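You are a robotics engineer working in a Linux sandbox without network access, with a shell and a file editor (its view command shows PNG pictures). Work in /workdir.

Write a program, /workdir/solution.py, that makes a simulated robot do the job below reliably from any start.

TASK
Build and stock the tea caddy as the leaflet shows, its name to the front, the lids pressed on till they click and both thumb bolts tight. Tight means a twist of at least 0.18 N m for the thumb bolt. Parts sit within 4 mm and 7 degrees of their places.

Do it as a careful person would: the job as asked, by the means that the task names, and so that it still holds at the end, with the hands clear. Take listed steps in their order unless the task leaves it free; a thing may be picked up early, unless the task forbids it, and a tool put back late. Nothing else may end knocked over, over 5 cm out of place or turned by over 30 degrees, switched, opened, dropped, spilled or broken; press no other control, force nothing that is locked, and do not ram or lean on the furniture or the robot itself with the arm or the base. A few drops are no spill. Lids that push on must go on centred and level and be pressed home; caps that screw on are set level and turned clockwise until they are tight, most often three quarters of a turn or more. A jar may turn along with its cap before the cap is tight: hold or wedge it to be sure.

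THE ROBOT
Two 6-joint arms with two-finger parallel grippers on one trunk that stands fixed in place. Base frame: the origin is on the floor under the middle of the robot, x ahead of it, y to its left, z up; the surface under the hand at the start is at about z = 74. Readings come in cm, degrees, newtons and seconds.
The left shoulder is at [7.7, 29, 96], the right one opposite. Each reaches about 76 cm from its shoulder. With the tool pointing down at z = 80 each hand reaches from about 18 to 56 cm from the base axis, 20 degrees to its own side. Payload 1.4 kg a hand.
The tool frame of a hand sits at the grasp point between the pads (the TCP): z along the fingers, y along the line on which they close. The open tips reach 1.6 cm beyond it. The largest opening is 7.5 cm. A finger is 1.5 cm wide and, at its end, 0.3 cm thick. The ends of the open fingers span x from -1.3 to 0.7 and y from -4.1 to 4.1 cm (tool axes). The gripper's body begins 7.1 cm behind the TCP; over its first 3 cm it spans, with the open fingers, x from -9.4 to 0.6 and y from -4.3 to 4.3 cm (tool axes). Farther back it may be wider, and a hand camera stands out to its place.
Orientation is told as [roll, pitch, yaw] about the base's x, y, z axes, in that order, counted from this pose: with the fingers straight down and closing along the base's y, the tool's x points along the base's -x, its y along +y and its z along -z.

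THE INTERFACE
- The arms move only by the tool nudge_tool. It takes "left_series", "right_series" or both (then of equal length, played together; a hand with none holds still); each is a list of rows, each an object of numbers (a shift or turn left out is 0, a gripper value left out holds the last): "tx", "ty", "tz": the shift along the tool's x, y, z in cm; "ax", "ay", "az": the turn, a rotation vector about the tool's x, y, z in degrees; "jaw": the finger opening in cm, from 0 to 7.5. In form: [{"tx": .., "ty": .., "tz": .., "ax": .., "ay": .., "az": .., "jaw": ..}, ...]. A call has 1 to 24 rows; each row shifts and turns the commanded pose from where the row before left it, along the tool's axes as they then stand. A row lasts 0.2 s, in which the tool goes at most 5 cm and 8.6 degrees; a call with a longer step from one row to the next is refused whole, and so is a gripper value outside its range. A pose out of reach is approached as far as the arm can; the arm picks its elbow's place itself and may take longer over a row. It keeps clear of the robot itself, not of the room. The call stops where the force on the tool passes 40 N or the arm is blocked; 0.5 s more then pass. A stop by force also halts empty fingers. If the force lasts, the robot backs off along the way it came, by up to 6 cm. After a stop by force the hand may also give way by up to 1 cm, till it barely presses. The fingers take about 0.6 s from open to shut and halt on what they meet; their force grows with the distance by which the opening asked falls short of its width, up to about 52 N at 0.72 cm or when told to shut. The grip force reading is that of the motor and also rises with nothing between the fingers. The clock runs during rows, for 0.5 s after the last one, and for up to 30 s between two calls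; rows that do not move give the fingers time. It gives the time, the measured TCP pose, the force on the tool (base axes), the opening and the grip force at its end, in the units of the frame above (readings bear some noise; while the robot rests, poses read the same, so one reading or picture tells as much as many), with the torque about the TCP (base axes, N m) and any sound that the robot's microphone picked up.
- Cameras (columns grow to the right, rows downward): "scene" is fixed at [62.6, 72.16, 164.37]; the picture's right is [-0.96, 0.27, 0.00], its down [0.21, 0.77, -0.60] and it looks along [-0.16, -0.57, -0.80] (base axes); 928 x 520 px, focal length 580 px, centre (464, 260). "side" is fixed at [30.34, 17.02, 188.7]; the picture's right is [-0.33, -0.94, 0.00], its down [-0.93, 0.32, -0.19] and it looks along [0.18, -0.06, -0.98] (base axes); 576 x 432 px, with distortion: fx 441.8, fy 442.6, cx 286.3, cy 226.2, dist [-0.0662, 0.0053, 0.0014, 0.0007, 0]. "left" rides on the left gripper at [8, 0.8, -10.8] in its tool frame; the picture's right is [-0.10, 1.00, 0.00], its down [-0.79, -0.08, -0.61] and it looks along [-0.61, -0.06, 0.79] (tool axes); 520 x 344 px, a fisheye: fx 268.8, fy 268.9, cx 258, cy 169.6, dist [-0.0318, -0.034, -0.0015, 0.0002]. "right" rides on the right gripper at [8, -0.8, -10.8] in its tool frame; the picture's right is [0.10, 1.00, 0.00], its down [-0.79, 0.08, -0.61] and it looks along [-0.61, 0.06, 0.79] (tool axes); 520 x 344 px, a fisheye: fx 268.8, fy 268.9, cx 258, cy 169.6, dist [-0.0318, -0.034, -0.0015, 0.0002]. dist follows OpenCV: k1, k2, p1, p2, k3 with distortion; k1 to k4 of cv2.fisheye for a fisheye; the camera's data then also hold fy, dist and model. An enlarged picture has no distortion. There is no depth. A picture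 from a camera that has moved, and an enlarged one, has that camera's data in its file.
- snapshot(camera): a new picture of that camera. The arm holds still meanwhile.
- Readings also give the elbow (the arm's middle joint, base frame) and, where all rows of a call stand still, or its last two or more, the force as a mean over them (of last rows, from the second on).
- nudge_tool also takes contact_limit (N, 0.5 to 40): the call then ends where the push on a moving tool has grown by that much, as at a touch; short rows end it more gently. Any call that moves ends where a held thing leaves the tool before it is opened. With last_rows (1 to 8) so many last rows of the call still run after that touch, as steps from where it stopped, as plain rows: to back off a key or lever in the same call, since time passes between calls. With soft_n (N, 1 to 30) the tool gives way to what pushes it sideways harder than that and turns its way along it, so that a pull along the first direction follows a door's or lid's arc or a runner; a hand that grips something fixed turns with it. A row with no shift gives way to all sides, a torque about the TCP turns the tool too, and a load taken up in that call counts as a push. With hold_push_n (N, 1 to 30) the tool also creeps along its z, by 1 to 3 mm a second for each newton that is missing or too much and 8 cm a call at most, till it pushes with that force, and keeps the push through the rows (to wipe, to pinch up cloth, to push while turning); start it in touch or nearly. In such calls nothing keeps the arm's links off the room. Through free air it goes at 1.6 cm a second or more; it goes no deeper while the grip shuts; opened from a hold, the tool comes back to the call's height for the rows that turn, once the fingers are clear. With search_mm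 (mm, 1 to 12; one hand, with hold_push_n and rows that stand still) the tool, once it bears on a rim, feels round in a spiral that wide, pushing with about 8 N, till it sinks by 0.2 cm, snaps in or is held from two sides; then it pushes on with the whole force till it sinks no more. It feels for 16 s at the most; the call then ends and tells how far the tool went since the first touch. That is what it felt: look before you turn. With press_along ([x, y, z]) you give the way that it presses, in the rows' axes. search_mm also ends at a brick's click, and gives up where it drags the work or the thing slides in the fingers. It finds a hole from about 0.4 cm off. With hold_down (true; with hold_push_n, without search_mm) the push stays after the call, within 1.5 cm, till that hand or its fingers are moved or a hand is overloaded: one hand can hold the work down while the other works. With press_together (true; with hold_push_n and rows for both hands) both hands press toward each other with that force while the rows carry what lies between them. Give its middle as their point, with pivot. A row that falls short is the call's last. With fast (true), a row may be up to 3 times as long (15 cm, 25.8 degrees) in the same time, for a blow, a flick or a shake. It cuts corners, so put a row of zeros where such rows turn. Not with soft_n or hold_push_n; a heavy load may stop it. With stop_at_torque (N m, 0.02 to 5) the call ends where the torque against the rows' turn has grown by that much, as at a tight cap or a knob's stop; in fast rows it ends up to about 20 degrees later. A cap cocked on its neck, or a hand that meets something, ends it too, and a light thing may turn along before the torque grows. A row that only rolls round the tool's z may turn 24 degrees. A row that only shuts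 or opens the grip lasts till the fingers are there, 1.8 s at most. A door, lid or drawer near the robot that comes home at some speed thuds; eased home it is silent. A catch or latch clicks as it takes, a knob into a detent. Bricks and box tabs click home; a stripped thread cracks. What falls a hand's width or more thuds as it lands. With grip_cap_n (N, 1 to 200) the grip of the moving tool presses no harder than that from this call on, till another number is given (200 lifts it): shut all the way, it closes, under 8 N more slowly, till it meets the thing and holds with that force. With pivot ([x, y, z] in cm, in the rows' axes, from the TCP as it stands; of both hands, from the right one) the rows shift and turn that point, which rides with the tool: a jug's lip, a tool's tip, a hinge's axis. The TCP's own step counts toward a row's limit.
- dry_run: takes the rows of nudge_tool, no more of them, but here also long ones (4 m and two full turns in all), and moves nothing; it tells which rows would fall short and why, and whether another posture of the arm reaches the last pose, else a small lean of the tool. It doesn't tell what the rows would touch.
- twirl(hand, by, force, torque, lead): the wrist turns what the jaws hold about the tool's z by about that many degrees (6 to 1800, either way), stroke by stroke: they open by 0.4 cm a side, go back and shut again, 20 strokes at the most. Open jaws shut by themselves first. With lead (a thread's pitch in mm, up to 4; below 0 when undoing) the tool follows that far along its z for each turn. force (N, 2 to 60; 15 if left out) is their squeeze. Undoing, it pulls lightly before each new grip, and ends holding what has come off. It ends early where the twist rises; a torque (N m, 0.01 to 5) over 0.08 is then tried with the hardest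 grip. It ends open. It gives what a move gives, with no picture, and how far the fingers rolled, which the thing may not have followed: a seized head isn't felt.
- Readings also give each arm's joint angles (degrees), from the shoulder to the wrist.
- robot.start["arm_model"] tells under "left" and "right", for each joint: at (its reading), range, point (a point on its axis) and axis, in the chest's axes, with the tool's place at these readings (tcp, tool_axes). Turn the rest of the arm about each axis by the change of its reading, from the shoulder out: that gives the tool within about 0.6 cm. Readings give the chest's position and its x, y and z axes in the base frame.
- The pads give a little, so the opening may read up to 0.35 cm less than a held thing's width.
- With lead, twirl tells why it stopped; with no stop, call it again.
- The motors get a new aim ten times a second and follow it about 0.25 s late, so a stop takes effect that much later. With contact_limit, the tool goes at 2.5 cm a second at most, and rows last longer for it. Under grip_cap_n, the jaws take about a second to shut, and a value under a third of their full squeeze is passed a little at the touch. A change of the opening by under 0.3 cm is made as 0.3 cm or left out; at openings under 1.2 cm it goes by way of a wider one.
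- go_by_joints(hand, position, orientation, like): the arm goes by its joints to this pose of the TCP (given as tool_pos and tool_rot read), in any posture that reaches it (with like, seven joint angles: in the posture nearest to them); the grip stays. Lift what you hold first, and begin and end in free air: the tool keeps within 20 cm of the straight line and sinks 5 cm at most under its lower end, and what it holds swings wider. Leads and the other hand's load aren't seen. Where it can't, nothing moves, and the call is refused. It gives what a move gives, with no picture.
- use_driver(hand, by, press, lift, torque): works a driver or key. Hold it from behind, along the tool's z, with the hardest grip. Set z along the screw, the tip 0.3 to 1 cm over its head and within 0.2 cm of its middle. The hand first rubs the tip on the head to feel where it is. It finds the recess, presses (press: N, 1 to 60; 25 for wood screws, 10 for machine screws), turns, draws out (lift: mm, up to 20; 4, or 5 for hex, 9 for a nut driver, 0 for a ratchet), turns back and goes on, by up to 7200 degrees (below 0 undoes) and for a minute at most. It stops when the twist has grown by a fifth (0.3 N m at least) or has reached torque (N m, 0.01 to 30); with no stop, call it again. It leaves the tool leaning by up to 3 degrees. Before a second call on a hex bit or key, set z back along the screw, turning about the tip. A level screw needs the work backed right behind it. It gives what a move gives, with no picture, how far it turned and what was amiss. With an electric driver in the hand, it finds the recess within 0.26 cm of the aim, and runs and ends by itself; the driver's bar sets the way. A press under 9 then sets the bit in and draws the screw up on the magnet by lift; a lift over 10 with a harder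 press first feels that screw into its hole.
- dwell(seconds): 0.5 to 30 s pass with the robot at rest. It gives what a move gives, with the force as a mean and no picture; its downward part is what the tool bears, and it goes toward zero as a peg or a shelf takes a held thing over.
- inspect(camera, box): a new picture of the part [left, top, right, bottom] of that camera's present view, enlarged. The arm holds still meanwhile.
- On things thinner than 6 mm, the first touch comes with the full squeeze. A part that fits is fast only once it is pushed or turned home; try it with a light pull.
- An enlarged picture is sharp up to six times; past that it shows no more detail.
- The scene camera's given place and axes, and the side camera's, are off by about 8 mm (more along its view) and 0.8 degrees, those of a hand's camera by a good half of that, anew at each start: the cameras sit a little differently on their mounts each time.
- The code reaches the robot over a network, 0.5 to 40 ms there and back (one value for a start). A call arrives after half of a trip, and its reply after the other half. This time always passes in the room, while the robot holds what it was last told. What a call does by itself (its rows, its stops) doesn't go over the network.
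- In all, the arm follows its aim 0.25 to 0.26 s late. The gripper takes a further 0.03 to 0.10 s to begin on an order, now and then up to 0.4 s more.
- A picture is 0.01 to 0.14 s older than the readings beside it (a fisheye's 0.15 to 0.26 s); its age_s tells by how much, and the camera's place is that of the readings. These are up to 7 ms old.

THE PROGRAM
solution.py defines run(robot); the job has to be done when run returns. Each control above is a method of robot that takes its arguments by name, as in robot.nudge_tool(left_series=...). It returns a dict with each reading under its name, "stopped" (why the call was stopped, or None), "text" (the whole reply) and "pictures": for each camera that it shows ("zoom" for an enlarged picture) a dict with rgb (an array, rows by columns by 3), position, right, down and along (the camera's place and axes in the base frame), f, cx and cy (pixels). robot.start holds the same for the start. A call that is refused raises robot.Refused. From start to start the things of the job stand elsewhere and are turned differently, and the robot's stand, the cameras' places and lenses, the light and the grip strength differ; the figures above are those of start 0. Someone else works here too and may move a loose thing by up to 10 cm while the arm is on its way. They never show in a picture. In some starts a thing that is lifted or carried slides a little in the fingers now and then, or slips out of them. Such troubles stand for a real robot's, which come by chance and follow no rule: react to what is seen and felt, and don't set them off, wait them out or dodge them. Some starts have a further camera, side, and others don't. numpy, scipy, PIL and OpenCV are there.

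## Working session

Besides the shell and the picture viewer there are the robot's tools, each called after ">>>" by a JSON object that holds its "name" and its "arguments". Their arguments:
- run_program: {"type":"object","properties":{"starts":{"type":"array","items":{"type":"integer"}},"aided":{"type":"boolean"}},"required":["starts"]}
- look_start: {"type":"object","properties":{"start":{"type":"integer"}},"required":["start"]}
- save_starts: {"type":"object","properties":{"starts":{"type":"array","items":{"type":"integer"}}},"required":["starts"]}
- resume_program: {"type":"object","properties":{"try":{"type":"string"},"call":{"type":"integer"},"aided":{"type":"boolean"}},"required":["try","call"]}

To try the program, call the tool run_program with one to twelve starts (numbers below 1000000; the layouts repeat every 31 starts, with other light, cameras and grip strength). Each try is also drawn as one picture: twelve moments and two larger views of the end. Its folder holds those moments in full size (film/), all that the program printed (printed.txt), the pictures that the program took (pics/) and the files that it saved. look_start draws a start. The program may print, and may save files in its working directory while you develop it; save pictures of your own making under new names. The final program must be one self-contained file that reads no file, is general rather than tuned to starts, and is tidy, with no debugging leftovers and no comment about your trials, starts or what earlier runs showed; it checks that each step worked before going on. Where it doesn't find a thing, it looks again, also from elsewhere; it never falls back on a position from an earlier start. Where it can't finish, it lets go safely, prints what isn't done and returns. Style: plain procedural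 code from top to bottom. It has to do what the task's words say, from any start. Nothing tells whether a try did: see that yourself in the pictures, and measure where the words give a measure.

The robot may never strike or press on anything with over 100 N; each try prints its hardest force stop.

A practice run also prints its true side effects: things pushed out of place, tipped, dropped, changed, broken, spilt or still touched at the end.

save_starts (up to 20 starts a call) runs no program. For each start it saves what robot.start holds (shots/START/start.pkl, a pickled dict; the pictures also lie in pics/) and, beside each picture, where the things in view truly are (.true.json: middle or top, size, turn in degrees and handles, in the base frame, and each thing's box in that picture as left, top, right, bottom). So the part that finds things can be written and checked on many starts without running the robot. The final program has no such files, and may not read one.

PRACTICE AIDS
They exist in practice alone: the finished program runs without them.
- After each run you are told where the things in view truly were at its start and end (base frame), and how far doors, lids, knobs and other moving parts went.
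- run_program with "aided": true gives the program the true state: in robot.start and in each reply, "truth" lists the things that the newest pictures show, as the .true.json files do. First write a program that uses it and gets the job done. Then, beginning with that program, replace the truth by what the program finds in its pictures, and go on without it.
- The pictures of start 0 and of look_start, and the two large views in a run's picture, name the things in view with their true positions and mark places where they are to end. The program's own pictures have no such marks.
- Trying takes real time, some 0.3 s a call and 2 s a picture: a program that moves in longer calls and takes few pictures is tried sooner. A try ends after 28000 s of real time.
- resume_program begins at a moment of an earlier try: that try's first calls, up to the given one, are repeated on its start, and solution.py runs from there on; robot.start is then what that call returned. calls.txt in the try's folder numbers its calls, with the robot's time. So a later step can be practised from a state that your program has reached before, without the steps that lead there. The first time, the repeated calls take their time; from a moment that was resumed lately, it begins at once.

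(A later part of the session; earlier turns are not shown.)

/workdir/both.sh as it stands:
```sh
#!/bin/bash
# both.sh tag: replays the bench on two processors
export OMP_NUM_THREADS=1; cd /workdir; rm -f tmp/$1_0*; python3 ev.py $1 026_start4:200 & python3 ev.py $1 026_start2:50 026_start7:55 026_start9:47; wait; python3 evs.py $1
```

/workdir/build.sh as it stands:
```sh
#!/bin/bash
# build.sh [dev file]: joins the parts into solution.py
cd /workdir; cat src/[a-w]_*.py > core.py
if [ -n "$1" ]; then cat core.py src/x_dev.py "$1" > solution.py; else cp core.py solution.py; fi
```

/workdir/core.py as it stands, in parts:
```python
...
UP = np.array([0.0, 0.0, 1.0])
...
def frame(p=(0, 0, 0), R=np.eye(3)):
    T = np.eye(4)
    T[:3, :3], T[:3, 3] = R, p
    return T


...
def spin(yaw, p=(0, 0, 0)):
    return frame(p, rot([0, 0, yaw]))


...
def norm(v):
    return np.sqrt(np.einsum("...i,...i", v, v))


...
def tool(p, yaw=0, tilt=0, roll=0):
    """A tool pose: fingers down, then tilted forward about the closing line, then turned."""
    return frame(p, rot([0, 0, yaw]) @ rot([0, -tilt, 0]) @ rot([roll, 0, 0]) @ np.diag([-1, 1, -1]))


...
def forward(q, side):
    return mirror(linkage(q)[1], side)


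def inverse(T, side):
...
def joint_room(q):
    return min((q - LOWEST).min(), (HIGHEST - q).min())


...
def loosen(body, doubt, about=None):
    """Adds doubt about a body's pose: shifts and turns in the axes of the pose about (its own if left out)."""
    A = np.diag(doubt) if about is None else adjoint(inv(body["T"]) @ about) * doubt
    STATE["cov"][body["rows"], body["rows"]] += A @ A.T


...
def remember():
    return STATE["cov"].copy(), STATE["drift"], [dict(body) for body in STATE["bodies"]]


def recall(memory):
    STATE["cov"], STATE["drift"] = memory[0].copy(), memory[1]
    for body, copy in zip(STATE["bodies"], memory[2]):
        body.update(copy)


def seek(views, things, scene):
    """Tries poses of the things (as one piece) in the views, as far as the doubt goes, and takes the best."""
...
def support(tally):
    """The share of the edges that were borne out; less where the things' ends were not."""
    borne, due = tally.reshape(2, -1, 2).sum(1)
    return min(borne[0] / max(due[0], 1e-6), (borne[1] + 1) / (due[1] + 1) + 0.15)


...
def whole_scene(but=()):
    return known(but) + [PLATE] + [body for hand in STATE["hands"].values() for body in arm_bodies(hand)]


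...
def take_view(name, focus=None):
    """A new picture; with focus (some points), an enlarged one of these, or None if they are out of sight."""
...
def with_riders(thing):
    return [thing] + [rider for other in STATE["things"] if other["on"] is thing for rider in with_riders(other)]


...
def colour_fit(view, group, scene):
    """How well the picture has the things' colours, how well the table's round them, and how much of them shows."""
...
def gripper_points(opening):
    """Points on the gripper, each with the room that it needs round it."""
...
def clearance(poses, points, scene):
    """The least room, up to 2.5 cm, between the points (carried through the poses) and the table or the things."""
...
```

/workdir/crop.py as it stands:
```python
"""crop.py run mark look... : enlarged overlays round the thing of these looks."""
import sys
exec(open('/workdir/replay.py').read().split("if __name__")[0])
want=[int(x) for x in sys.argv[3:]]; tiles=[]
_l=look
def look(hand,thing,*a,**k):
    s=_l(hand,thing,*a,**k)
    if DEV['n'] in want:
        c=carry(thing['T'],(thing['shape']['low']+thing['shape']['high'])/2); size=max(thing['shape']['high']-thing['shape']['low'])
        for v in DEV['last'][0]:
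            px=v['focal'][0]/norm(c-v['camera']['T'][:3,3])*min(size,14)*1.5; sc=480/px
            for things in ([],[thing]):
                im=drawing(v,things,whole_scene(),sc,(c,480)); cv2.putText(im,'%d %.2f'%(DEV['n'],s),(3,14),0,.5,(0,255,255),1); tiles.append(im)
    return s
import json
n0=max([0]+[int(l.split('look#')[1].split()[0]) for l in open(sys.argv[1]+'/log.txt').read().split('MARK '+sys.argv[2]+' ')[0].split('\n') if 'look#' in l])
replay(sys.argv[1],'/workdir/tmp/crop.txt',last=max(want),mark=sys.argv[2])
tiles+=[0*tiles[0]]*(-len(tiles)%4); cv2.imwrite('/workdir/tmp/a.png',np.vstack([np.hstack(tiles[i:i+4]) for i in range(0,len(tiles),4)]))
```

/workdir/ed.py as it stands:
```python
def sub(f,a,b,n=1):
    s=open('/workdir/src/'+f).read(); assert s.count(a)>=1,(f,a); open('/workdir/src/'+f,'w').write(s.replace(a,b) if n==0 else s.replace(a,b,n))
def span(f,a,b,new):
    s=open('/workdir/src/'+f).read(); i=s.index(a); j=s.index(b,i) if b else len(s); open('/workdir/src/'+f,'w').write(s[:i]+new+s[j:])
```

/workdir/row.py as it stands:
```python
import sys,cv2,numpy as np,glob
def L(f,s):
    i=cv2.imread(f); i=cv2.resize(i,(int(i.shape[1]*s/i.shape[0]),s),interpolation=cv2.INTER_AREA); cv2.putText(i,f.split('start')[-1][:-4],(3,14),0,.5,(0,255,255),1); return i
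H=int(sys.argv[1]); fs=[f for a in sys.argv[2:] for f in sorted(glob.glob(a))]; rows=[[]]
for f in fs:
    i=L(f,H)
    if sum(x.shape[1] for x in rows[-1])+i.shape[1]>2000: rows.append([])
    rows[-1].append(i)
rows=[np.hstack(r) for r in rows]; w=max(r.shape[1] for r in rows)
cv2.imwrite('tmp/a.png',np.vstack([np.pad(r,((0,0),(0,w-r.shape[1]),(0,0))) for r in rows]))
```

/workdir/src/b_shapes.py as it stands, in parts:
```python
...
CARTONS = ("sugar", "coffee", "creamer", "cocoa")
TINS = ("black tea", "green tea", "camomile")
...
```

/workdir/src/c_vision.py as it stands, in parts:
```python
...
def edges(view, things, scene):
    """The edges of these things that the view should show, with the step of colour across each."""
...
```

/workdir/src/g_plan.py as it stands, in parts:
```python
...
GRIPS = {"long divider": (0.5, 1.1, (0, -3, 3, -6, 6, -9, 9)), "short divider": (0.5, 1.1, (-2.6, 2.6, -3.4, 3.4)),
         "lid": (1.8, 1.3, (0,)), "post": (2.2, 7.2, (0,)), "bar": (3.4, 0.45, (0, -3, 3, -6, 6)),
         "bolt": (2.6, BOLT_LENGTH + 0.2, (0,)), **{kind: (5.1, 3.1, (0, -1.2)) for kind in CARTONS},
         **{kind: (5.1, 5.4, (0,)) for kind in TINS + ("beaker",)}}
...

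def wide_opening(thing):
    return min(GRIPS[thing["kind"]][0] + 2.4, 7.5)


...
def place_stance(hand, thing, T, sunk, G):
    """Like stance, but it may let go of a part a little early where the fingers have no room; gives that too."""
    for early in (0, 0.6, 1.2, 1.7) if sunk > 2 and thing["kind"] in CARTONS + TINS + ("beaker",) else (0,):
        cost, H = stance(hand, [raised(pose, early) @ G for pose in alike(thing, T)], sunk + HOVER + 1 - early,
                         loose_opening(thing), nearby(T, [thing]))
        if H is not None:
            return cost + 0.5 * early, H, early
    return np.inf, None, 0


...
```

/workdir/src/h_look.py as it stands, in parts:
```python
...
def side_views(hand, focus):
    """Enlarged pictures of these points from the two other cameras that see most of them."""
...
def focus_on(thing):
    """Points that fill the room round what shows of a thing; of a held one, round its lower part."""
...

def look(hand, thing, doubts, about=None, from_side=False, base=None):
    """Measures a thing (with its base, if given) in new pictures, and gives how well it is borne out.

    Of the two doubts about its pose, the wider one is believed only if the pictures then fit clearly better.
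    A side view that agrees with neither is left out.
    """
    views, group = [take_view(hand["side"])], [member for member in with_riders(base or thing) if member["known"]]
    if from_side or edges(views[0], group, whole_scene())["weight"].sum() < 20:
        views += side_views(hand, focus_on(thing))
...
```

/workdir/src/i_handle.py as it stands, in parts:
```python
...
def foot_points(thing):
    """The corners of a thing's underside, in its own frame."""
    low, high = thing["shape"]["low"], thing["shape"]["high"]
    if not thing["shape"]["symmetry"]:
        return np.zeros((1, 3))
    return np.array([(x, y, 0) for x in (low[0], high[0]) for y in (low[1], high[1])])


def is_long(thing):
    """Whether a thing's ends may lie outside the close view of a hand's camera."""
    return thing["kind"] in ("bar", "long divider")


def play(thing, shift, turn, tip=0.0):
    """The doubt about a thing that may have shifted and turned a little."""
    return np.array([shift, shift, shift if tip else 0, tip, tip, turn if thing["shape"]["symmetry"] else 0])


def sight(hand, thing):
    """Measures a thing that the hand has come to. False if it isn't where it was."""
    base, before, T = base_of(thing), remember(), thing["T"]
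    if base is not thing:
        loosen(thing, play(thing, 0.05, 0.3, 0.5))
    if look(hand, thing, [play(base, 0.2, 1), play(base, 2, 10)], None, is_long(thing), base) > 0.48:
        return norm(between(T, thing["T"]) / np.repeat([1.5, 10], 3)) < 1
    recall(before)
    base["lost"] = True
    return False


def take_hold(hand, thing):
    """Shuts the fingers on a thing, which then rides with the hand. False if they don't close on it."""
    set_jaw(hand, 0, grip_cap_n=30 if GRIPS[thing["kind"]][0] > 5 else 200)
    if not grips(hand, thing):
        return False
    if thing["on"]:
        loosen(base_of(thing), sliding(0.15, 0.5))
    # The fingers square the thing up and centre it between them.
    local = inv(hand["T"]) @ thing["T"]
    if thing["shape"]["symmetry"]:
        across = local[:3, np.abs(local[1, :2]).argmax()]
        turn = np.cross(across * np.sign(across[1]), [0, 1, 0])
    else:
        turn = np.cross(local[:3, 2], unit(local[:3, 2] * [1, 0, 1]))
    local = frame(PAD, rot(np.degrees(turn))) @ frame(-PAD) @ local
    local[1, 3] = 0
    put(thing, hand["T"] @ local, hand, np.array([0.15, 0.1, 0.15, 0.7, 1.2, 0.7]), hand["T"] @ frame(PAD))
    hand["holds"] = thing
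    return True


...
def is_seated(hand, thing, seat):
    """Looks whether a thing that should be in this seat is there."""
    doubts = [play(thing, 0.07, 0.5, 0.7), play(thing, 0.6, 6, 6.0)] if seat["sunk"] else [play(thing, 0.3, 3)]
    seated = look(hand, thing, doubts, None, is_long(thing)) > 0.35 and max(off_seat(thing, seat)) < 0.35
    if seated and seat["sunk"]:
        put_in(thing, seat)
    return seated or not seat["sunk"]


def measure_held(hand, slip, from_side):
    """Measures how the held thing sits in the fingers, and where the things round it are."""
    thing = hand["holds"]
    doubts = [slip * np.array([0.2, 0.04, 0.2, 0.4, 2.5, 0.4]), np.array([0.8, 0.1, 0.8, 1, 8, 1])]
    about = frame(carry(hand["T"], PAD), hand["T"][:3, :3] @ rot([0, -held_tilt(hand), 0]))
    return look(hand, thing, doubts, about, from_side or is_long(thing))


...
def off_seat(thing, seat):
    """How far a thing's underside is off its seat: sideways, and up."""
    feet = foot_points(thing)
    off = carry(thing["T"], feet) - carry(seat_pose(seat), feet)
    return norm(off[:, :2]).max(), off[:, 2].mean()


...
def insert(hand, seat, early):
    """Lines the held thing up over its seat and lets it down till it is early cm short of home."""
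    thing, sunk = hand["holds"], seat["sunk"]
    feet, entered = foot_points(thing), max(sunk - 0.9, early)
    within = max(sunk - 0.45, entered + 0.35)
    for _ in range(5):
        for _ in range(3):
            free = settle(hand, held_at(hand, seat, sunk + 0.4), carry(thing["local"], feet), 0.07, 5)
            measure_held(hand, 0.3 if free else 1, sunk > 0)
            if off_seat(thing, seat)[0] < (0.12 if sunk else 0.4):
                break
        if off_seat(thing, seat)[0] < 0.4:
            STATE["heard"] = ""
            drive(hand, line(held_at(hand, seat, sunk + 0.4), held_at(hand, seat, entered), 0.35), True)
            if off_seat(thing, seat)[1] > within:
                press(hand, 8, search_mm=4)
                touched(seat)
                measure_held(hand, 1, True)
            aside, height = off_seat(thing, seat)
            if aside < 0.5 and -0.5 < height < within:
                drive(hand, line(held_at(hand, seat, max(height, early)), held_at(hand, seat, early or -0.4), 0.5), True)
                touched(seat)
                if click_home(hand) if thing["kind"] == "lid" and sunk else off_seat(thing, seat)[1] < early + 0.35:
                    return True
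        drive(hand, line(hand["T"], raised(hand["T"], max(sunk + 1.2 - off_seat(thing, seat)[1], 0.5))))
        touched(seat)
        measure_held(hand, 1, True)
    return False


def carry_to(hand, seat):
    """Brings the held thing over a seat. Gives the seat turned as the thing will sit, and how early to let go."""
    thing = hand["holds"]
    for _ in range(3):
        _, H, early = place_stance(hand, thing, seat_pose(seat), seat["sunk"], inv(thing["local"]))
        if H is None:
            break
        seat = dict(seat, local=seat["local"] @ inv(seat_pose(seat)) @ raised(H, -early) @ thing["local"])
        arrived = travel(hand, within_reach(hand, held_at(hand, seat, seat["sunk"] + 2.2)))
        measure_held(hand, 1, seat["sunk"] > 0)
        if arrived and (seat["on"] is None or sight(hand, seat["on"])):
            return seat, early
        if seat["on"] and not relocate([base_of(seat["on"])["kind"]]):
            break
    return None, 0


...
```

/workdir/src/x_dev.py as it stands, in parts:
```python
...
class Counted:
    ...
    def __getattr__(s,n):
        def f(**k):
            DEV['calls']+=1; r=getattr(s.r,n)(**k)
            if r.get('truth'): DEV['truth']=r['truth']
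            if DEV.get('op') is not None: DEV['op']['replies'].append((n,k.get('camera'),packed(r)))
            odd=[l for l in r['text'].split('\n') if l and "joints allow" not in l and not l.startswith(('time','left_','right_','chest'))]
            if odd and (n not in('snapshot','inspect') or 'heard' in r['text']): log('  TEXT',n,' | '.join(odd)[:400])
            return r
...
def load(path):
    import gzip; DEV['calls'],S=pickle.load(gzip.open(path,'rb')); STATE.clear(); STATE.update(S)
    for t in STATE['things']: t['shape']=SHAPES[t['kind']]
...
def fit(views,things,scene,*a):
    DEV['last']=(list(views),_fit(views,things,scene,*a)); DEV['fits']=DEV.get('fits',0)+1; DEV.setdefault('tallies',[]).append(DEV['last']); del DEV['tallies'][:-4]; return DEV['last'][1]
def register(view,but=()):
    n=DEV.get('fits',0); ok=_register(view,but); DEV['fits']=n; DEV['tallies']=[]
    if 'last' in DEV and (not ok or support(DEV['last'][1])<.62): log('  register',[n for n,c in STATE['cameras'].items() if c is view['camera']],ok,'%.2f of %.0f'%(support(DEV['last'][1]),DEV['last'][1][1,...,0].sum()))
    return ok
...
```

```bash
cd /workdir; cat > tmp/p.py <<'EOF'
from ed import *
span('h_look.py','def look(hand',None,'''def look(hand, thing, doubts, about=None, from_side=False, base=None, jolted=False):
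    """Measures a thing (with its base, if given) in new pictures, and gives how well it is borne out.

    Of two doubts about its pose, the wider one is believed only if the pictures then fit well and clearly better;
    more readily if the thing was jolted. A side view that does not agree is left out.
    """
    views, group = [take_view(hand["side"])], [member for member in with_riders(base or thing) if member["known"]]
    if from_side or edges(views[0], group, whole_scene())["weight"].sum() < 20:
        views += side_views(hand, focus_on(thing))
    views = [view for view in views if register(view, group) or view is views[0]]
    own = [member is thing for member in group].index(True)
    scene, before = whole_scene(), remember()
    while True:
        needed = -1
        for doubt in doubts:
            loosen(group[0], doubt, about)
            seek(views, group, scene)
            tally = fit(views, group, scene)
            borne = min(support(tally), support(tally[:, :, own]) + 0.1 if tally[1, :, own, 0].sum() > 8 else 1)
            each = [support(tally[:, k]) if tally[1, k, :, 0].sum() > 3 else 1 for k in range(len(views))]
            score = (borne + min(borne, min(each) + 0.15)) / 2
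            if score > needed:
                best, sides, after = borne, each[1:], remember()
                needed = max(score + 0.12, 0.58) if jolted else max(score + 0.2, 0.66)
            recall(before)
            if score > 0.64:
                break
        if min(sides, default=1) > 0.35:
            recall(after)
            return best
        views.pop(1 + int(np.argmin(sides)))


''')
sub('i_handle.py','''    """The corners of a thing's underside, in its own frame."""
    low, high = thing["shape"]["low"], thing["shape"]["high"]
    if not thing["shape"]["symmetry"]:
        return np.zeros((1, 3))''','''    """The corners of a thing's underside, in its own frame; of a round thing, two points on its axis."""
    low, high = thing["shape"]["low"], thing["shape"]["high"]
    if not thing["shape"]["symmetry"]:
        return np.array([0 * UP, 2 * UP])''')
sub('i_handle.py','''    return norm(off[:, :2]).max(), off[:, 2].mean()''','''    return norm(off[:, :2]).max(), off[:, 2].mean()''')
sub('i_handle.py','''    seated = look(hand, thing, doubts, None, is_long(thing)) > 0.35 and max(off_seat(thing, seat)) < 0.35
''','''    borne = look(hand, thing, doubts, None, is_long(thing), jolted=not is_stock(thing))
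    seated = borne > (0.28 if is_stock(thing) else 0.35) and max(off_seat(thing, seat)) < 0.35
''')
sub('i_handle.py','''def play(thing''','''def play(thing''')
sub('g_plan.py','''def wide_opening(thing):''','''def is_stock(thing):
    return thing["kind"] in CARTONS + TINS + ("beaker",)


def wide_opening(thing):''')
sub('g_plan.py','''if sunk > 2 and thing["kind"] in CARTONS + TINS + ("beaker",) else''','''if sunk > 2 and is_stock(thing) else''')
sub('i_handle.py','''grip_cap_n=30 if GRIPS[thing["kind"]][0] > 5 else 200''','''grip_cap_n=30 if is_stock(thing) else 200''')
sub('i_handle.py','''def measure_held(hand, slip, from_side):''','''def measure_held(hand, slip, from_side, jolted=False):''')
sub('i_handle.py','''    return look(hand, thing, doubts, about, from_side or is_long(thing))''','''    return look(hand, thing, doubts, about, from_side or is_long(thing), jolted=jolted)''')
sub('i_handle.py','''measure_held(hand, 0.3 if free else 1, sunk > 0)''','''measure_held(hand, 0.3 if free else 1, sunk > 0, not free)''')
sub('i_handle.py','''measure_held(hand, 1, True)''','''measure_held(hand, 1, True, True)''',0)
sub('i_handle.py','''        measure_held(hand, 1, seat["sunk"] > 0)''','''        measure_held(hand, 1, seat["sunk"] > 0, not arrived)''')
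sub('x_dev.py','''and "joints allow" not in l''','''and "joints allow" not in l and "stops so far" not in l''')
EOF
PYTHONPATH=. python3 tmp/p.py; ./build.sh; grep -h "stops so far" runs/026_start4/log.txt | head -3; (time ./both.sh b) 2>&1 | tail -30; python3 evs.py a
```

```text
109/182   TEXT nudge_tool stops so far: 1, the hardest at 40 N | stopped in row 1 (left hand): the force on the tool passed its limit at 40 N (the readings are from after the stop); the commanded pose is now the measured one
110/183   TEXT nudge_tool stops so far: 1, the hardest at 40 N
112/184   TEXT nudge_tool stops so far: 1, the hardest at 40 N
== b
long divider   n 13 sup 0.58/0.51 xy med 0.08 p90 0.09 max 0.09 | z mean 0.07 max 0.20 | tilt max 0.9
short divider  n 39 sup 0.71/0.55 xy med 0.10 p90 0.18 max 0.27 | z mean 0.11 max 0.32 | tilt max 1.9
carton         n 15 sup 0.71/0.45 xy med 0.11 p90 0.18 max 0.44 | z mean 0.06 max 0.22 | tilt max 2.6
coffee         n  8 sup 0.66/0.57 xy med 0.07 p90 0.17 max 0.19 | z mean -0.05 max 0.21 | tilt max 1.8
tin            n 12 sup 0.68/0.58 xy med 0.08 p90 0.12 max 0.13 | z mean 0.11 max 0.29 | tilt max 1.4
lid            n 15 sup 0.66/0.56
post           n 10 sup 0.65/0.55 xy med 0.05 p90 0.23 max 0.26 | z mean -0.01 max 0.15 | tilt max 0.9
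bar            n  2 sup 0.69/0.67 xy med 0.14 p90 0.17 max 0.18 | z mean 0.14 max 0.14 | tilt max 0.7
bolt           n  8 sup 0.72/0.66
bad held [('t2', 39, 'suga', [-0.44, -0.0, -0.22, 0.18])]
seated [('t7', 55, 'coff', np.float64(0.6), True), ('t9', 47, 'coff', np.float64(0.63), True)]
sight [('t2', 37, 'suga', np.float64(0.96), False), ('t7', 43, 'suga', np.float64(0.58), True), ('t9', 33, 'suga', np.float64(0.99), False)]

real	3m5.644s
user	5m59.023s
sys	0m4.023s
== a
long divider   n 13 sup 0.60/0.47 xy med 0.07 p90 0.12 max 0.15 | z mean 0.09 max 0.17 | tilt max 1.4
short divider  n 39 sup 0.72/0.54 xy med 0.10 p90 0.16 max 0.27 | z mean 0.12 max 0.30 | tilt max 1.9
carton         n 15 sup 0.68/0.42 xy med 0.11 p90 0.17 max 0.18 | z mean 0.09 max 0.15 | tilt max 2.6
coffee         n  8 sup 0.63/0.48 xy med 0.06 p90 0.34 max 0.74 | z mean -0.12 max 0.63 | tilt max 2.2
tin            n 12 sup 0.68/0.58 xy med 0.08 p90 0.12 max 0.13 | z mean 0.11 max 0.29 | tilt max 1.4
lid            n 15 sup 0.57/0.45
post           n 10 sup 0.65/0.56 xy med 0.04 p90 0.23 max 0.26 | z mean -0.01 max 0.13 | tilt max 0.9
bar            n  2 sup 0.71/0.70 xy med 0.16 p90 0.18 max 0.19 | z mean 0.13 max 0.14 | tilt max 0.8
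bolt           n  8 sup 0.73/0.68
bad held [('t7', 54, 'coff', [-0.74, -0.03, -0.63, 2.15])]
seated [('t7', 55, 'coff', np.float64(0.6), True), ('t9', 47, 'coff', np.float64(0.63), True)]
sight [('t2', 37, 'suga', np.float64(0.62), True), ('t7', 43, 'suga', np.float64(0.58), True), ('t9', 33, 'suga', np.float64(0.99), False)]
```

>>> {"name": "look_start", "arguments": {"start": 3}}

```text
time: 0.0
left_tool_pos: [27.24, 2.98, 99.69]
left_tool_rot: [-0.1, -0.6, -0.4]
left_ft_force: [-0.1, -0.4, 0.0]
left_ft_torque: [0.0, 0.02, 0.0]
left_opening: 7.5
left_gripper_force: 0.1
left_joint angles: [46.7, 22.4, 0.0, 73.7, 83.4, 90.4, 46.3]
left_elbow: [14.3, 21.18, 120.4]
right_tool_pos: [22.64, -49.95, 99.46]
right_tool_rot: [-0.7, 0.0, -0.2]
right_ft_force: [0.2, -0.5, 0.8]
right_ft_torque: [-0.01, 0.0, 0.01]
right_opening: 7.5
right_gripper_force: 0.0
right_joint angles: [-43.2, 3.5, 0.0, 97.7, 78.4, 90.6, -43.0]
right_elbow: [8.6, -32.5, 122.41]
chest position: [-0.02, 0.0, 96.01]
chest axes: [[1.0, -0.0002, 0.0], [0.0002, 1.0, 0.0], [0.0, 0.0, 1.0]]
pictures: runs/027_start3/pics/000_scene.png, runs/027_start3/pics/000_right.png, runs/027_start3/pics/000_left.png, runs/027_start3/pics/000_side.png
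```

View /workdir/runs/027_start3/pics/000_scene.png

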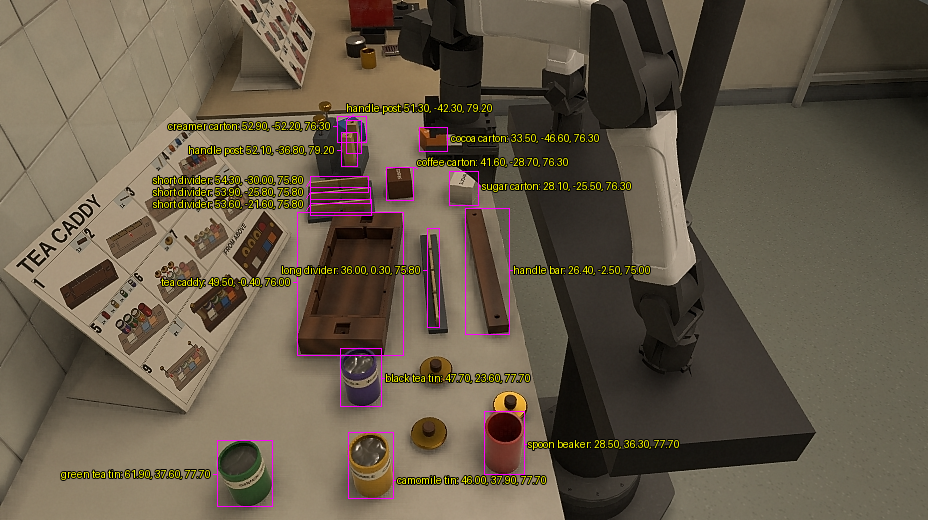

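```bash
cd /workdir; grep -n "look#3[5-9]\|look#4[01]" runs/026_start2/log.txt | cut -c1-220; echo; grep -n "look#3[5-9]\|look#4[01]" tmp/b_026_start2* | cut -c1-260 | head; ls tmp | grep '^b_'; ls runs/025_*/face*; python3 row.py 76 'runs/025_*/face_*.png'
```

```text
130:182/296 look#35 short divider 0.75  ri0.75/57 d [ 0.02 -0.02 -0.02 -0.44  0.02  0.04] at [  5.78  -0.02   1.18  -0.44   0.02 -89.96] true [ 5.72 -0.    1.2 ] yaw 0 tilt 0
137:186/303 look#36 sugar 0.77  ri0.77/29 d [ 0.15 -0.27  0.    0.    0.   -0.31] at [23.61 23.93 -0.    0.    0.   93.77] 
140:188/305 look#37 sugar 0.73  ri0.73/35 d [ 0.18 -0.06  0.    0.    0.   -0.29] at [23.66 24.1  -0.    0.    0.   93.48] 
145:193/311 look#38 sugar 0.84  ri0.84/41 d [ 0.28  0.04 -0.08  0.2  -0.52 -0.06] at [23.65 24.09  0.63  0.2   0.34 93.25] true [23.53 23.64  0.7 ] yaw 93 tilt 1
147:198/319 look#39 sugar 0.65  ri0.65/50 le0.59/105 sc0.71/135 d [-0.55 -0.07  0.17 -0.51  3.18  0.35] at [ -7.86  -2.3    6.2   -1.54   3.39 179.94] true [-8.12 -2.42  6.1 ] yaw -180 tilt 2
148:199/319 look#40 tray 0.86  ri0.86/199 d [0.04 0.01 0.   0.   0.   0.01] at [0. 0. 0. 0. 0. 0.] 
154:207/328 look#41 sugar 0.67  ri0.71/52 le0.63/113 sc0.70/128 d [-0.03 -0.02  0.02 -0.01  0.29  0.02] at [  -8.8    -2.97    4.42   -0.1     0.13 -179.72] true [-8.86 -3.08  4.3 ] yaw -180 tilt 2

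tmp/b_026_start2.txt:37:181/296 look#35 short divider 0.97  ri0.97/43 d [-0.01  0.01 -0.01 -0.09 -0.06  0.01] at [  5.81   0.01   1.19  -0.09  -0.06 -89.99] true [ 5.72 -0.    1.2 ] yaw 0 tilt 0
tmp/b_026_start2.txt:38:185/303 look#36 sugar 0.72  ri0.72/31 d [ 0.13 -0.16  0.    0.    0.   -0.25] at [23.46 24.   -0.    0.    0.   94.28] 
tmp/b_026_start2.txt:39:187/305 look#37 sugar 0.96 x2 ri0.96/36 d [ 2.11 -9.58  0.    0.    0.   -8.08] at [32.87 26.8  -0.    0.    0.   86.18] 
tmp/b_026_start2.txt:40:192/311 look#38 sugar 0.53 x2 ri0.53/42 d [-0.48 -0.   -0.03  0.04  6.41 -0.01] at [23.42 26.52  0.6  -0.06  7.47 93.23] true [23.53 23.64  0.7 ] yaw 93 tilt 1
tmp/b_026_start2.txt:41:195/319 look#39 sugar 0.84 x6 ri0.84/52 d [-2.52  0.05 -0.38  0.27 -5.09  0.28] at [ -8.48  -2.39   5.88  -1.02   1.93 179.86] true [-8.12 -2.42  6.1 ] yaw -180 tilt 2
tmp/b_026_start2.txt:42:198/319 look#40 tray 0.92  ri0.92/233 d [ 0.03  0.01  0.   -0.   -0.    0.18] at [ 0.  0.  0.  0.  0. -0.] 
tmp/b_026_start2.txt:43:204/328 look#41 sugar 0.59 x2 ri0.82/51 le0.48/123 sc0.61/125 d [-0.27 -0.04  0.22 -0.36 -0.71 -0.36] at [ -9.07  -3.     4.36   0.16  -2.31 179.75] true [-8.86 -3.08  4.3 ] yaw -180 tilt 2
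b_026_start2.pkl
b_026_start2.txt
b_026_start4.pkl
b_026_start4.txt
b_026_start7.pkl
b_026_start7.txt
b_026_start9.pkl
b_026_start9.txt
runs/025_start2/face_left.png
runs/025_start2/face_right.png
runs/025_start4/face_left.png
runs/025_start4/face_right.png
runs/025_start6/face_left.png
runs/025_start6/face_right.png
runs/025_start7/face_left.png
runs/025_start7/face_right.png
```

```bash
cd /workdir; export OMP_NUM_THREADS=1; python3 crop.py runs/026_start2 3 36 37; cp tmp/a.png tmp/b.png; python3 row.py 344 runs/026_start2/ov/036_0.jpg runs/026_start2/ov/037_0.jpg; grep "look#3[67]" tmp/crop.txt
```

```text
185/303 look#36 sugar 0.72  ri0.72/31 d [ 0.17 -0.28  0.    0.    0.   -0.17] at [23.61 23.94 -0.    0.    0.   93.91] 
187/305 look#37 sugar 0.58 x2 ri0.58/34 d [-0.02 -0.06  0.    0.    0.   -0.1 ] at [23.67 23.92 -0.    0.    0.   93.81] 
```

View /workdir/tmp/b.png

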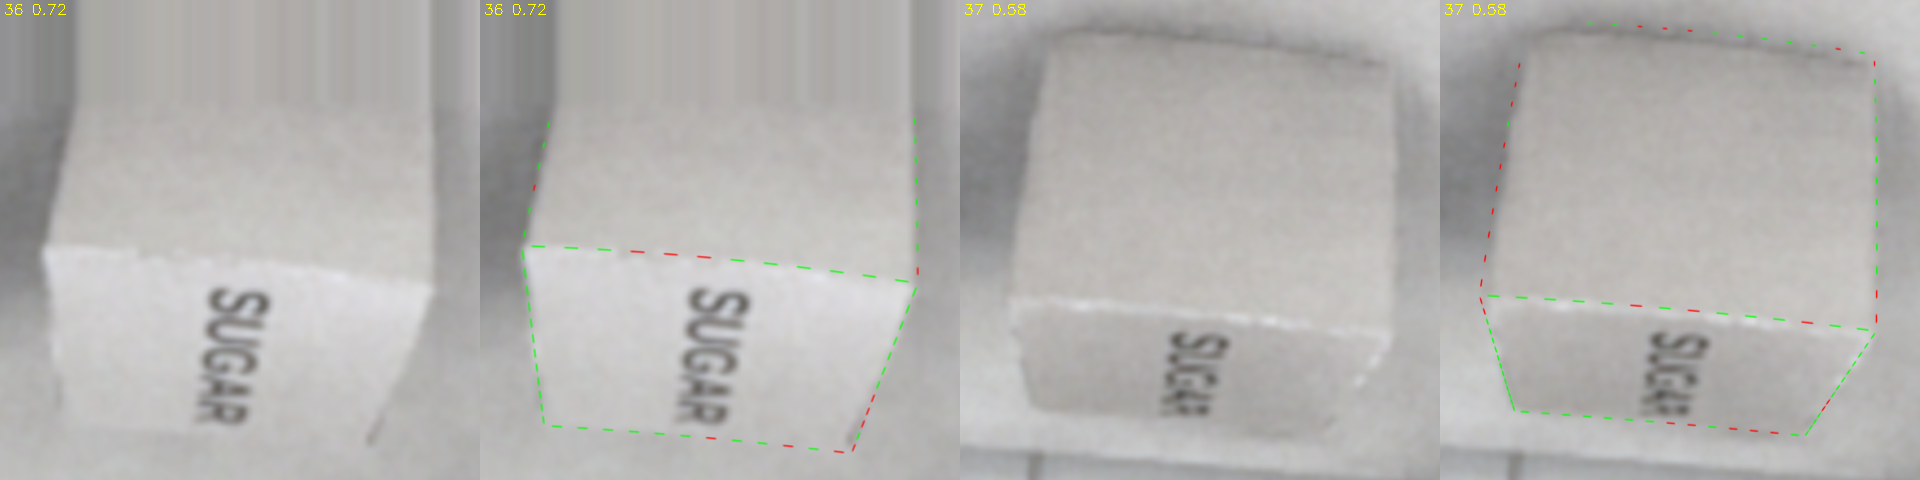

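View /workdir/runs/026_start2/ov/037_0.jpg

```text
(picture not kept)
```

```bash
cd /workdir; grep "look#3[2-4]" runs/026_start9/log.txt tmp/b_026_start9.txt | cut -c1-200; cat > tmp/p.py <<'EOF'
from ed import *
sub('h_look.py','''            if score > needed:
                best, sides, after = borne, each[1:], remember()
''','''            colour = colour_fit(views[0], group, whole_scene(group))[0]
            if score > needed and colour >= likely:
                best, sides, after, likely = borne, each[1:], remember(), 0.7 * colour
''')
sub('h_look.py','''        needed = -1
''','''        needed = likely = -1
''')
sub('i_handle.py','''play(base, 2, 10)]''','''play(base, 1.5, 8)]''')
EOF
PYTHONPATH=. python3 tmp/p.py; ./build.sh; export OMP_NUM_THREADS=1; (MARK= python3 replay.py runs/026_start2 44 44 & MARK= python3 replay.py runs/026_start9 40 40; wait); cut -c1-200 tmp/replay_026_start2.txt | grep -v "divider"; cut -c1-200 tmp/replay_026_start9.txt | grep -v divider;  python3 row.py 76 'runs/025_*/face_*.png'
```

```text
runs/026_start9/log.txt:155/285 look#32 sugar 0.98  ri0.98/35 d [-0.11  0.03  0.    0.    0.    0.06] at [ 47.22 -14.41  -0.     0.    -0.   168.41] 
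runs/026_start9/log.txt:157/287 look#33 sugar 0.99 x2 ri0.99/18 d [-7.6   3.12  0.    0.    0.   -4.07] at [ 54.03 -19.01  -0.     0.    -0.   164.32] 
runs/026_start9/log.txt:159/299 look#34 sugar 0.87  ri0.87/31 d [-0.04  0.03  0.    0.    0.   -0.05] at [ 54.06 -19.04  -0.     0.    -0.   164.27] 
tmp/b_026_start9.txt:154/285 look#32 sugar 0.96  ri0.96/35 d [-0.12  0.04  0.    0.    0.    0.17] at [ 47.17 -14.34  -0.     0.    -0.   168.41] 
tmp/b_026_start9.txt:156/287 look#33 sugar 0.99 x2 ri0.99/20 d [-7.61  3.11  0.    0.    0.   -4.11] at [ 53.99 -18.95  -0.     0.    -0.   164.28] 
tmp/b_026_start9.txt:158/299 look#34 sugar 0.87  ri0.87/33 d [-0.03  0.02  0.    0.    0.   -0.03] at [ 54.01 -18.98  -0.     0.    -0.   164.25] 
24/76   register ['scene'] True 0.56 of 191
32/84   register ['scene'] True 0.60 of 362
39/90 look#5 tray 0.95  le0.95/181 d [-0.21 -0.02  0.   -0.   -0.   -0.04] at [ 0.  0.  0.  0.  0. -0.] 
85/169 look#14 tray 0.86  ri0.86/404 d [-0.   -0.04  0.   -0.    0.    0.04] at [0. 0. 0. 0. 0. 0.] 
125/224   register ['scene'] True 0.53 of 680
128/224 look#23 tray 0.88  ri0.88/472 d [ 0.02 -0.06  0.    0.   -0.    0.07] at [0. 0. 0. 0. 0. 0.] 
132/232   register ['scene'] True 0.61 of 695
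161/268 look#31 tray 0.94  ri0.94/494 d [-0.   -0.04  0.   -0.    0.   -0.04] at [0. 0. 0. 0. 0. 0.] 
185/303 look#36 sugar 0.72  ri0.72/31 d [ 0.12 -0.17  0.    0.    0.   -0.25] at [23.47 24.   -0.    0.    0.   94.32] 
187/305 look#37 sugar 0.62 x2 ri0.62/34 d [-0.03  0.01  0.    0.    0.   -0.14] at [23.47 23.96 -0.    0.    0.   94.18] 
192/311 look#38 sugar 0.77  ri0.77/52 d [-0.86  0.14  0.4   0.18  6.15 -0.25] at [23.5  22.68  1.1   0.09  7.2  92.97] true [23.53 23.64  0.7 ] yaw 93 tilt 1
195/319 look#39 sugar 0.61 x2 ri0.64/53 le0.63/112 sc0.57/137 d [ 0.66 -0.06 -0.14  0.12 -3.47  0.25] at [ -7.87  -2.38   6.21  -0.98   3.27 179.54] true [-8.12 -2.42  6.1 ] yaw -180 tilt 2
198/319 look#40 tray 0.92  ri0.92/231 d [0.01 0.04 0.   0.   0.   0.16] at [0. 0. 0. 0. 0. 0.] 
204/328 look#41 sugar 0.61 x2 ri0.54/48 le0.57/116 sc0.67/125 d [ 0.01 -0.04  0.01 -0.1   0.14  0.1 ] at [ -8.82  -2.99   4.42   0.42  -0.13 179.86] true [-8.86 -3.08  4.3 ] yaw -180 tilt 2
212/336 look#42 sugar 0.64 x2 ri0.59/51 le0.59/116 sc0.69/134 d [ 0.   -0.02 -0.   -0.02  0.02 -0.  ] at [ -8.76  -2.89   4.33   0.38  -0.3  179.56] true [-8.87 -2.98  4.2 ] yaw -180 tilt 3
219/345 look#43 sugar 0.81  ri0.81/41 d [ 0.01  0.02 -0.03 -0.19 -0.25  0.  ] at [  -8.71   -2.92    1.17   -0.19   -0.25 -180.  ] true [-8.77 -2.98  1.2 ] yaw 179 tilt 0
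222/352 look#44 coffee 1.00  ri1.00/53 d [ 0.02 -0.09  0.    0.    0.   -0.06] at [34.29 -5.33 -0.    0.    0.   95.28] 
6/10   find long rack False  
12/42   find long rack False  
19/71   register ['right'] False 0.44 of 229
23/76   register ['right'] False 0.47 of 231
37/91 look#5 tray 0.86  le0.86/182 d [-0.06  0.    0.    0.   -0.   -0.18] at [0. 0. 0. 0. 0. 0.] 
73/141 look#13 tray 0.87  le0.87/402 d [ 0.06 -0.06  0.    0.   -0.    0.1 ] at [0. 0. 0. 0. 0. 0.] 
95/189   find long rack True [30.41  2.06] [30.38  2.02]
110/210 look#22 tray 0.80  ri0.80/531 d [ 0.   -0.01  0.   -0.   -0.    0.18] at [0. 0. 0. 0. 0. 0.] 
135/250   register ['scene'] True 0.61 of 833
138/250 look#29 tray 0.92  ri0.92/517 d [-0.    0.03  0.   -0.    0.    0.03] at [ 0.  0.  0. -0. -0.  0.] 
154/285 look#32 sugar 0.98  ri0.98/35 d [-0.12  0.03  0.    0.    0.    0.22] at [ 47.16 -14.34   0.    -0.     0.   168.35] 
156/287 look#33 sugar 0.09 x2 ri0.09/37 d [-0.01 -0.01  0.    0.    0.    0.03] at [ 47.17 -14.34   0.    -0.     0.   168.38] 
158/299 look#34 sugar 0.00 x2 ri0.00/0 d [ 0.    0.    0.    0.    0.   -0.01] at [ 47.16 -14.34   0.    -0.     0.   168.35] 
160/301 look#35 sugar 0.09 x2 ri0.09/41 d [ 0.06  0.01  0.    0.    0.   -0.08] at [ 47.1  -14.34   0.    -0.     0.   168.27] 
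165/307 look#36 sugar 0.28 x2 ri0.28/54 d [-0.01 -0.06  0.66  0.04 -1.52 -0.26] at [ 46.68 -16.85   2.34   0.39  -1.47 164.28] true [ 53.68 -19.19   1.6 ] yaw 164 tilt 0
169/320   register ['left'] False 0.52 of 509
169/320 look#37 sugar 0.27 x4 ri0.27/66 d [-0.14  0.01 -0.03 -0.06  0.7   0.1 ] at [-0.64 -2.67  6.99  0.25 -2.52 -0.15] true [-8.21 -2.53  6.6 ] yaw -1 tilt 1
172/320 look#38 tray 0.98  ri0.98/57 d [ 0.19 -0.2   0.   -0.    0.    0.04] at [ 0.  0.  0. -0. -0.  0.] 
178/330   register ['left'] True 0.50 of 435
178/330 look#39 sugar 0.20 x6 ri0.20/66 d [-0.   -0.   -0.   -0.04 -0.    0.  ] at [-1.24 -2.89  4.92  0.15 -0.34 -0.  ] true [-8.7  -2.67  4.5 ] yaw -1 tilt 1
185/340 look#40 sugar 0.90  ri0.90/51 d [-0.06  0.13 -0.01 -0.29  0.21  0.22] at [-8.76 -2.77  1.19 -0.29  0.22  0.21] true [-8.8  -2.68  1.2 ] yaw 0 tilt 0
```

View /workdir/tmp/a.png

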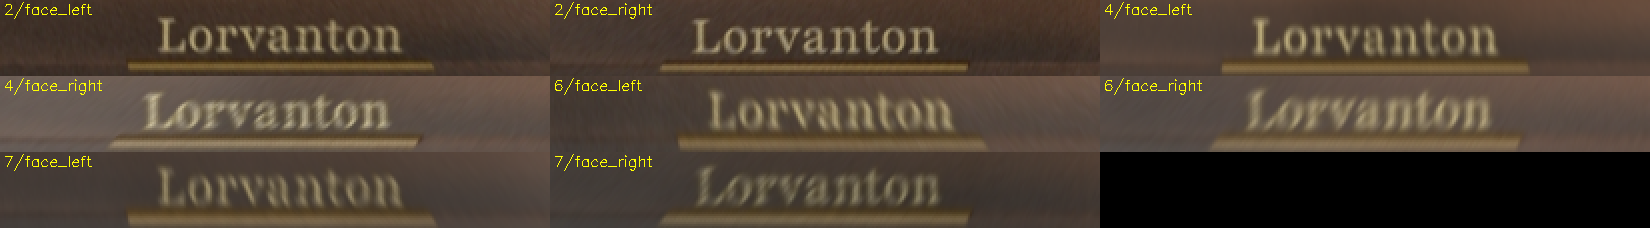

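```bash
cd /workdir; python3 - <<'EOF'
from ed import *
sub('i_handle.py','''play(base, 1.5, 8)]''','''play(base, 2, 10)]''')
EOF
./build.sh; cat > t29.py <<'EOF'
import json,glob,numpy as np
exec(open('core.py').read())
for s in range(20):
    seen={}
    for f in glob.glob(f'shots/{s}/pics/*.true.json')+glob.glob(f'shots/{s}/*.true.json'):
        L=json.load(open(f)); L=L.get('things',L) if isinstance(L,dict) else L
        for t in L: seen[(t['name'],tuple(np.round(t.get('centre',t.get('top',[0,0,0])),0)))]=t
    far=[]
    for (n,c),t in seen.items():
        d=min(np.hypot(c[0]-6,c[1]-30),np.hypot(c[0]-6,c[1]+30))
        if d>60: far.append((n,c[:2],round(d),round(t.get('yaw',0))))
    tr=[t for (n,c),t in seen.items() if n=='tea caddy']
    print(s,[(t['centre'][:2],round(t['yaw'])) for t in tr],[(n,float(c[0]),float(c[1]),d,y) for n,c,d,y in far])
# reach of the fingertip at z=78.6 by tilt and roll
for z in (78.6,77.2):
  for roll in (0,45,90):
    out=[]
    for tilt in (40,50,55,60,65,70,75,80,85):
        best=0
        for x in np.arange(60,90,.25):
            T=tool((x,30,z),0,tilt)@spin(roll)@frame((0,0,-1.65)); q=inverse(T,'left')
            if joint_room(q)>1.0 and norm((forward(q,'left')-T)[:3,3])<.01: best=x; Tb=T
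        out.append('%d:%.1f(%.1f)'%(tilt,best-6,clearance([Tb],gripper_points(0.)[gripper_points(0.)[:,2]<-3],[])))
    print(z,roll,*out)
EOF
python3 t29.py
```

```text
0 [([53.0, 10.3], -88)] [('sugar carton', 70.0, -26.0, 64, -150), ('creamer carton', 81.0, -29.0, 75, -55), ('green tea tin', 69.0, 22.0, 64, 34)]
1 [([46.4, 20.3], -91)] []
2 [([47.6, -0.2], -95)] [('sugar carton', 69.0, -26.0, 63, -2), ('creamer carton', 71.0, -35.0, 65, 81), ('black tea tin', 66.0, 33.0, 60, -154)]
3 [([49.5, -0.4], 84)] []
4 [([44.2, 17.1], -90)] []
5 [([44.1, 2.8], -95)] []
6 [([42.0, 3.3], -90)] []
7 [([41.7, 5.5], -88)] []
8 [([52.3, 4.5], -90)] [('green tea tin', 68.0, 40.0, 63, -113)]
9 [([46.3, 6.6], -95)] []
10 [([51.6, 18.3], -92)] [('black tea tin', 69.0, 44.0, 65, 67)]
11 [([47.6, 3.3], -93)] []
12 [([43.3, 6.0], -89)] [('sugar carton', 72.0, -28.0, 66, 73), ('spoon beaker', 66.0, 38.0, 61, -29)]
13 [([54.5, 14.0], -86)] [('black tea tin', 71.0, 32.0, 65, 147), ('spoon beaker', 73.0, 48.0, 69, -18)]
14 [([47.3, 13.1], -85)] [('creamer carton', 68.0, -23.0, 62, 19), ('green tea tin', 71.0, 46.0, 67, -159), ('spoon beaker', 61.0, 58.0, 62, 95)]
15 [([42.3, -0.5], -90)] []
16 [([47.3, -2.1], -89)] [('sugar carton', 66.0, -34.0, 60, -101), ('coffee carton', 68.0, -50.0, 65, 13), ('spoon beaker', 64.0, 12.0, 61, 97)]
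17 [([43.5, 4.2], -91)] []
18 [([45.9, 11.2], -88)] [('sugar carton', 62.0, -2.0, 63, 44), ('green tea tin', 69.0, 50.0, 66, -42)]
19 [([48.0, 14.2], -87)] []
78.6 0 40:66.2(2.5) 50:70.2(2.5) 55:72.0(2.5) 60:73.5(1.5) 65:74.8(0.2) 70:76.0(-1.1) 75:76.8(-2.3) 80:77.2(-3.5) 85:77.5(-4.7)
78.6 45 40:67.2(2.5) 50:71.0(2.5) 55:72.8(2.5) 60:74.0(2.5) 65:75.2(1.8) 70:76.2(0.6) 75:76.8(-0.6) 80:77.2(-1.8) 85:77.2(-2.9)
78.6 90 40:69.8(2.5) 50:73.0(2.5) 55:74.2(2.5) 60:75.2(2.5) 65:76.2(2.5) 70:76.8(2.5) 75:77.0(1.7) 80:77.0(0.9) 85:76.5(0.1)
77.2 0 40:66.5(2.5) 50:70.2(2.5) 55:72.0(1.4) 60:73.5(0.1) 65:74.8(-1.2) 70:75.8(-2.5) 75:76.5(-3.7) 80:77.0(-4.9) 85:77.2(-6.1)
77.2 45 40:67.5(2.5) 50:71.0(2.5) 55:72.5(2.5) 60:74.0(1.6) 65:75.0(0.4) 70:76.0(-0.8) 75:76.5(-2.0) 80:77.0(-3.2) 85:77.0(-4.3)
77.2 90 40:69.8(2.5) 50:73.0(2.5) 55:74.2(2.5) 60:75.2(2.5) 65:76.0(2.0) 70:76.5(1.2) 75:76.8(0.3) 80:76.5(-0.5) 85:76.2(-1.3)
```

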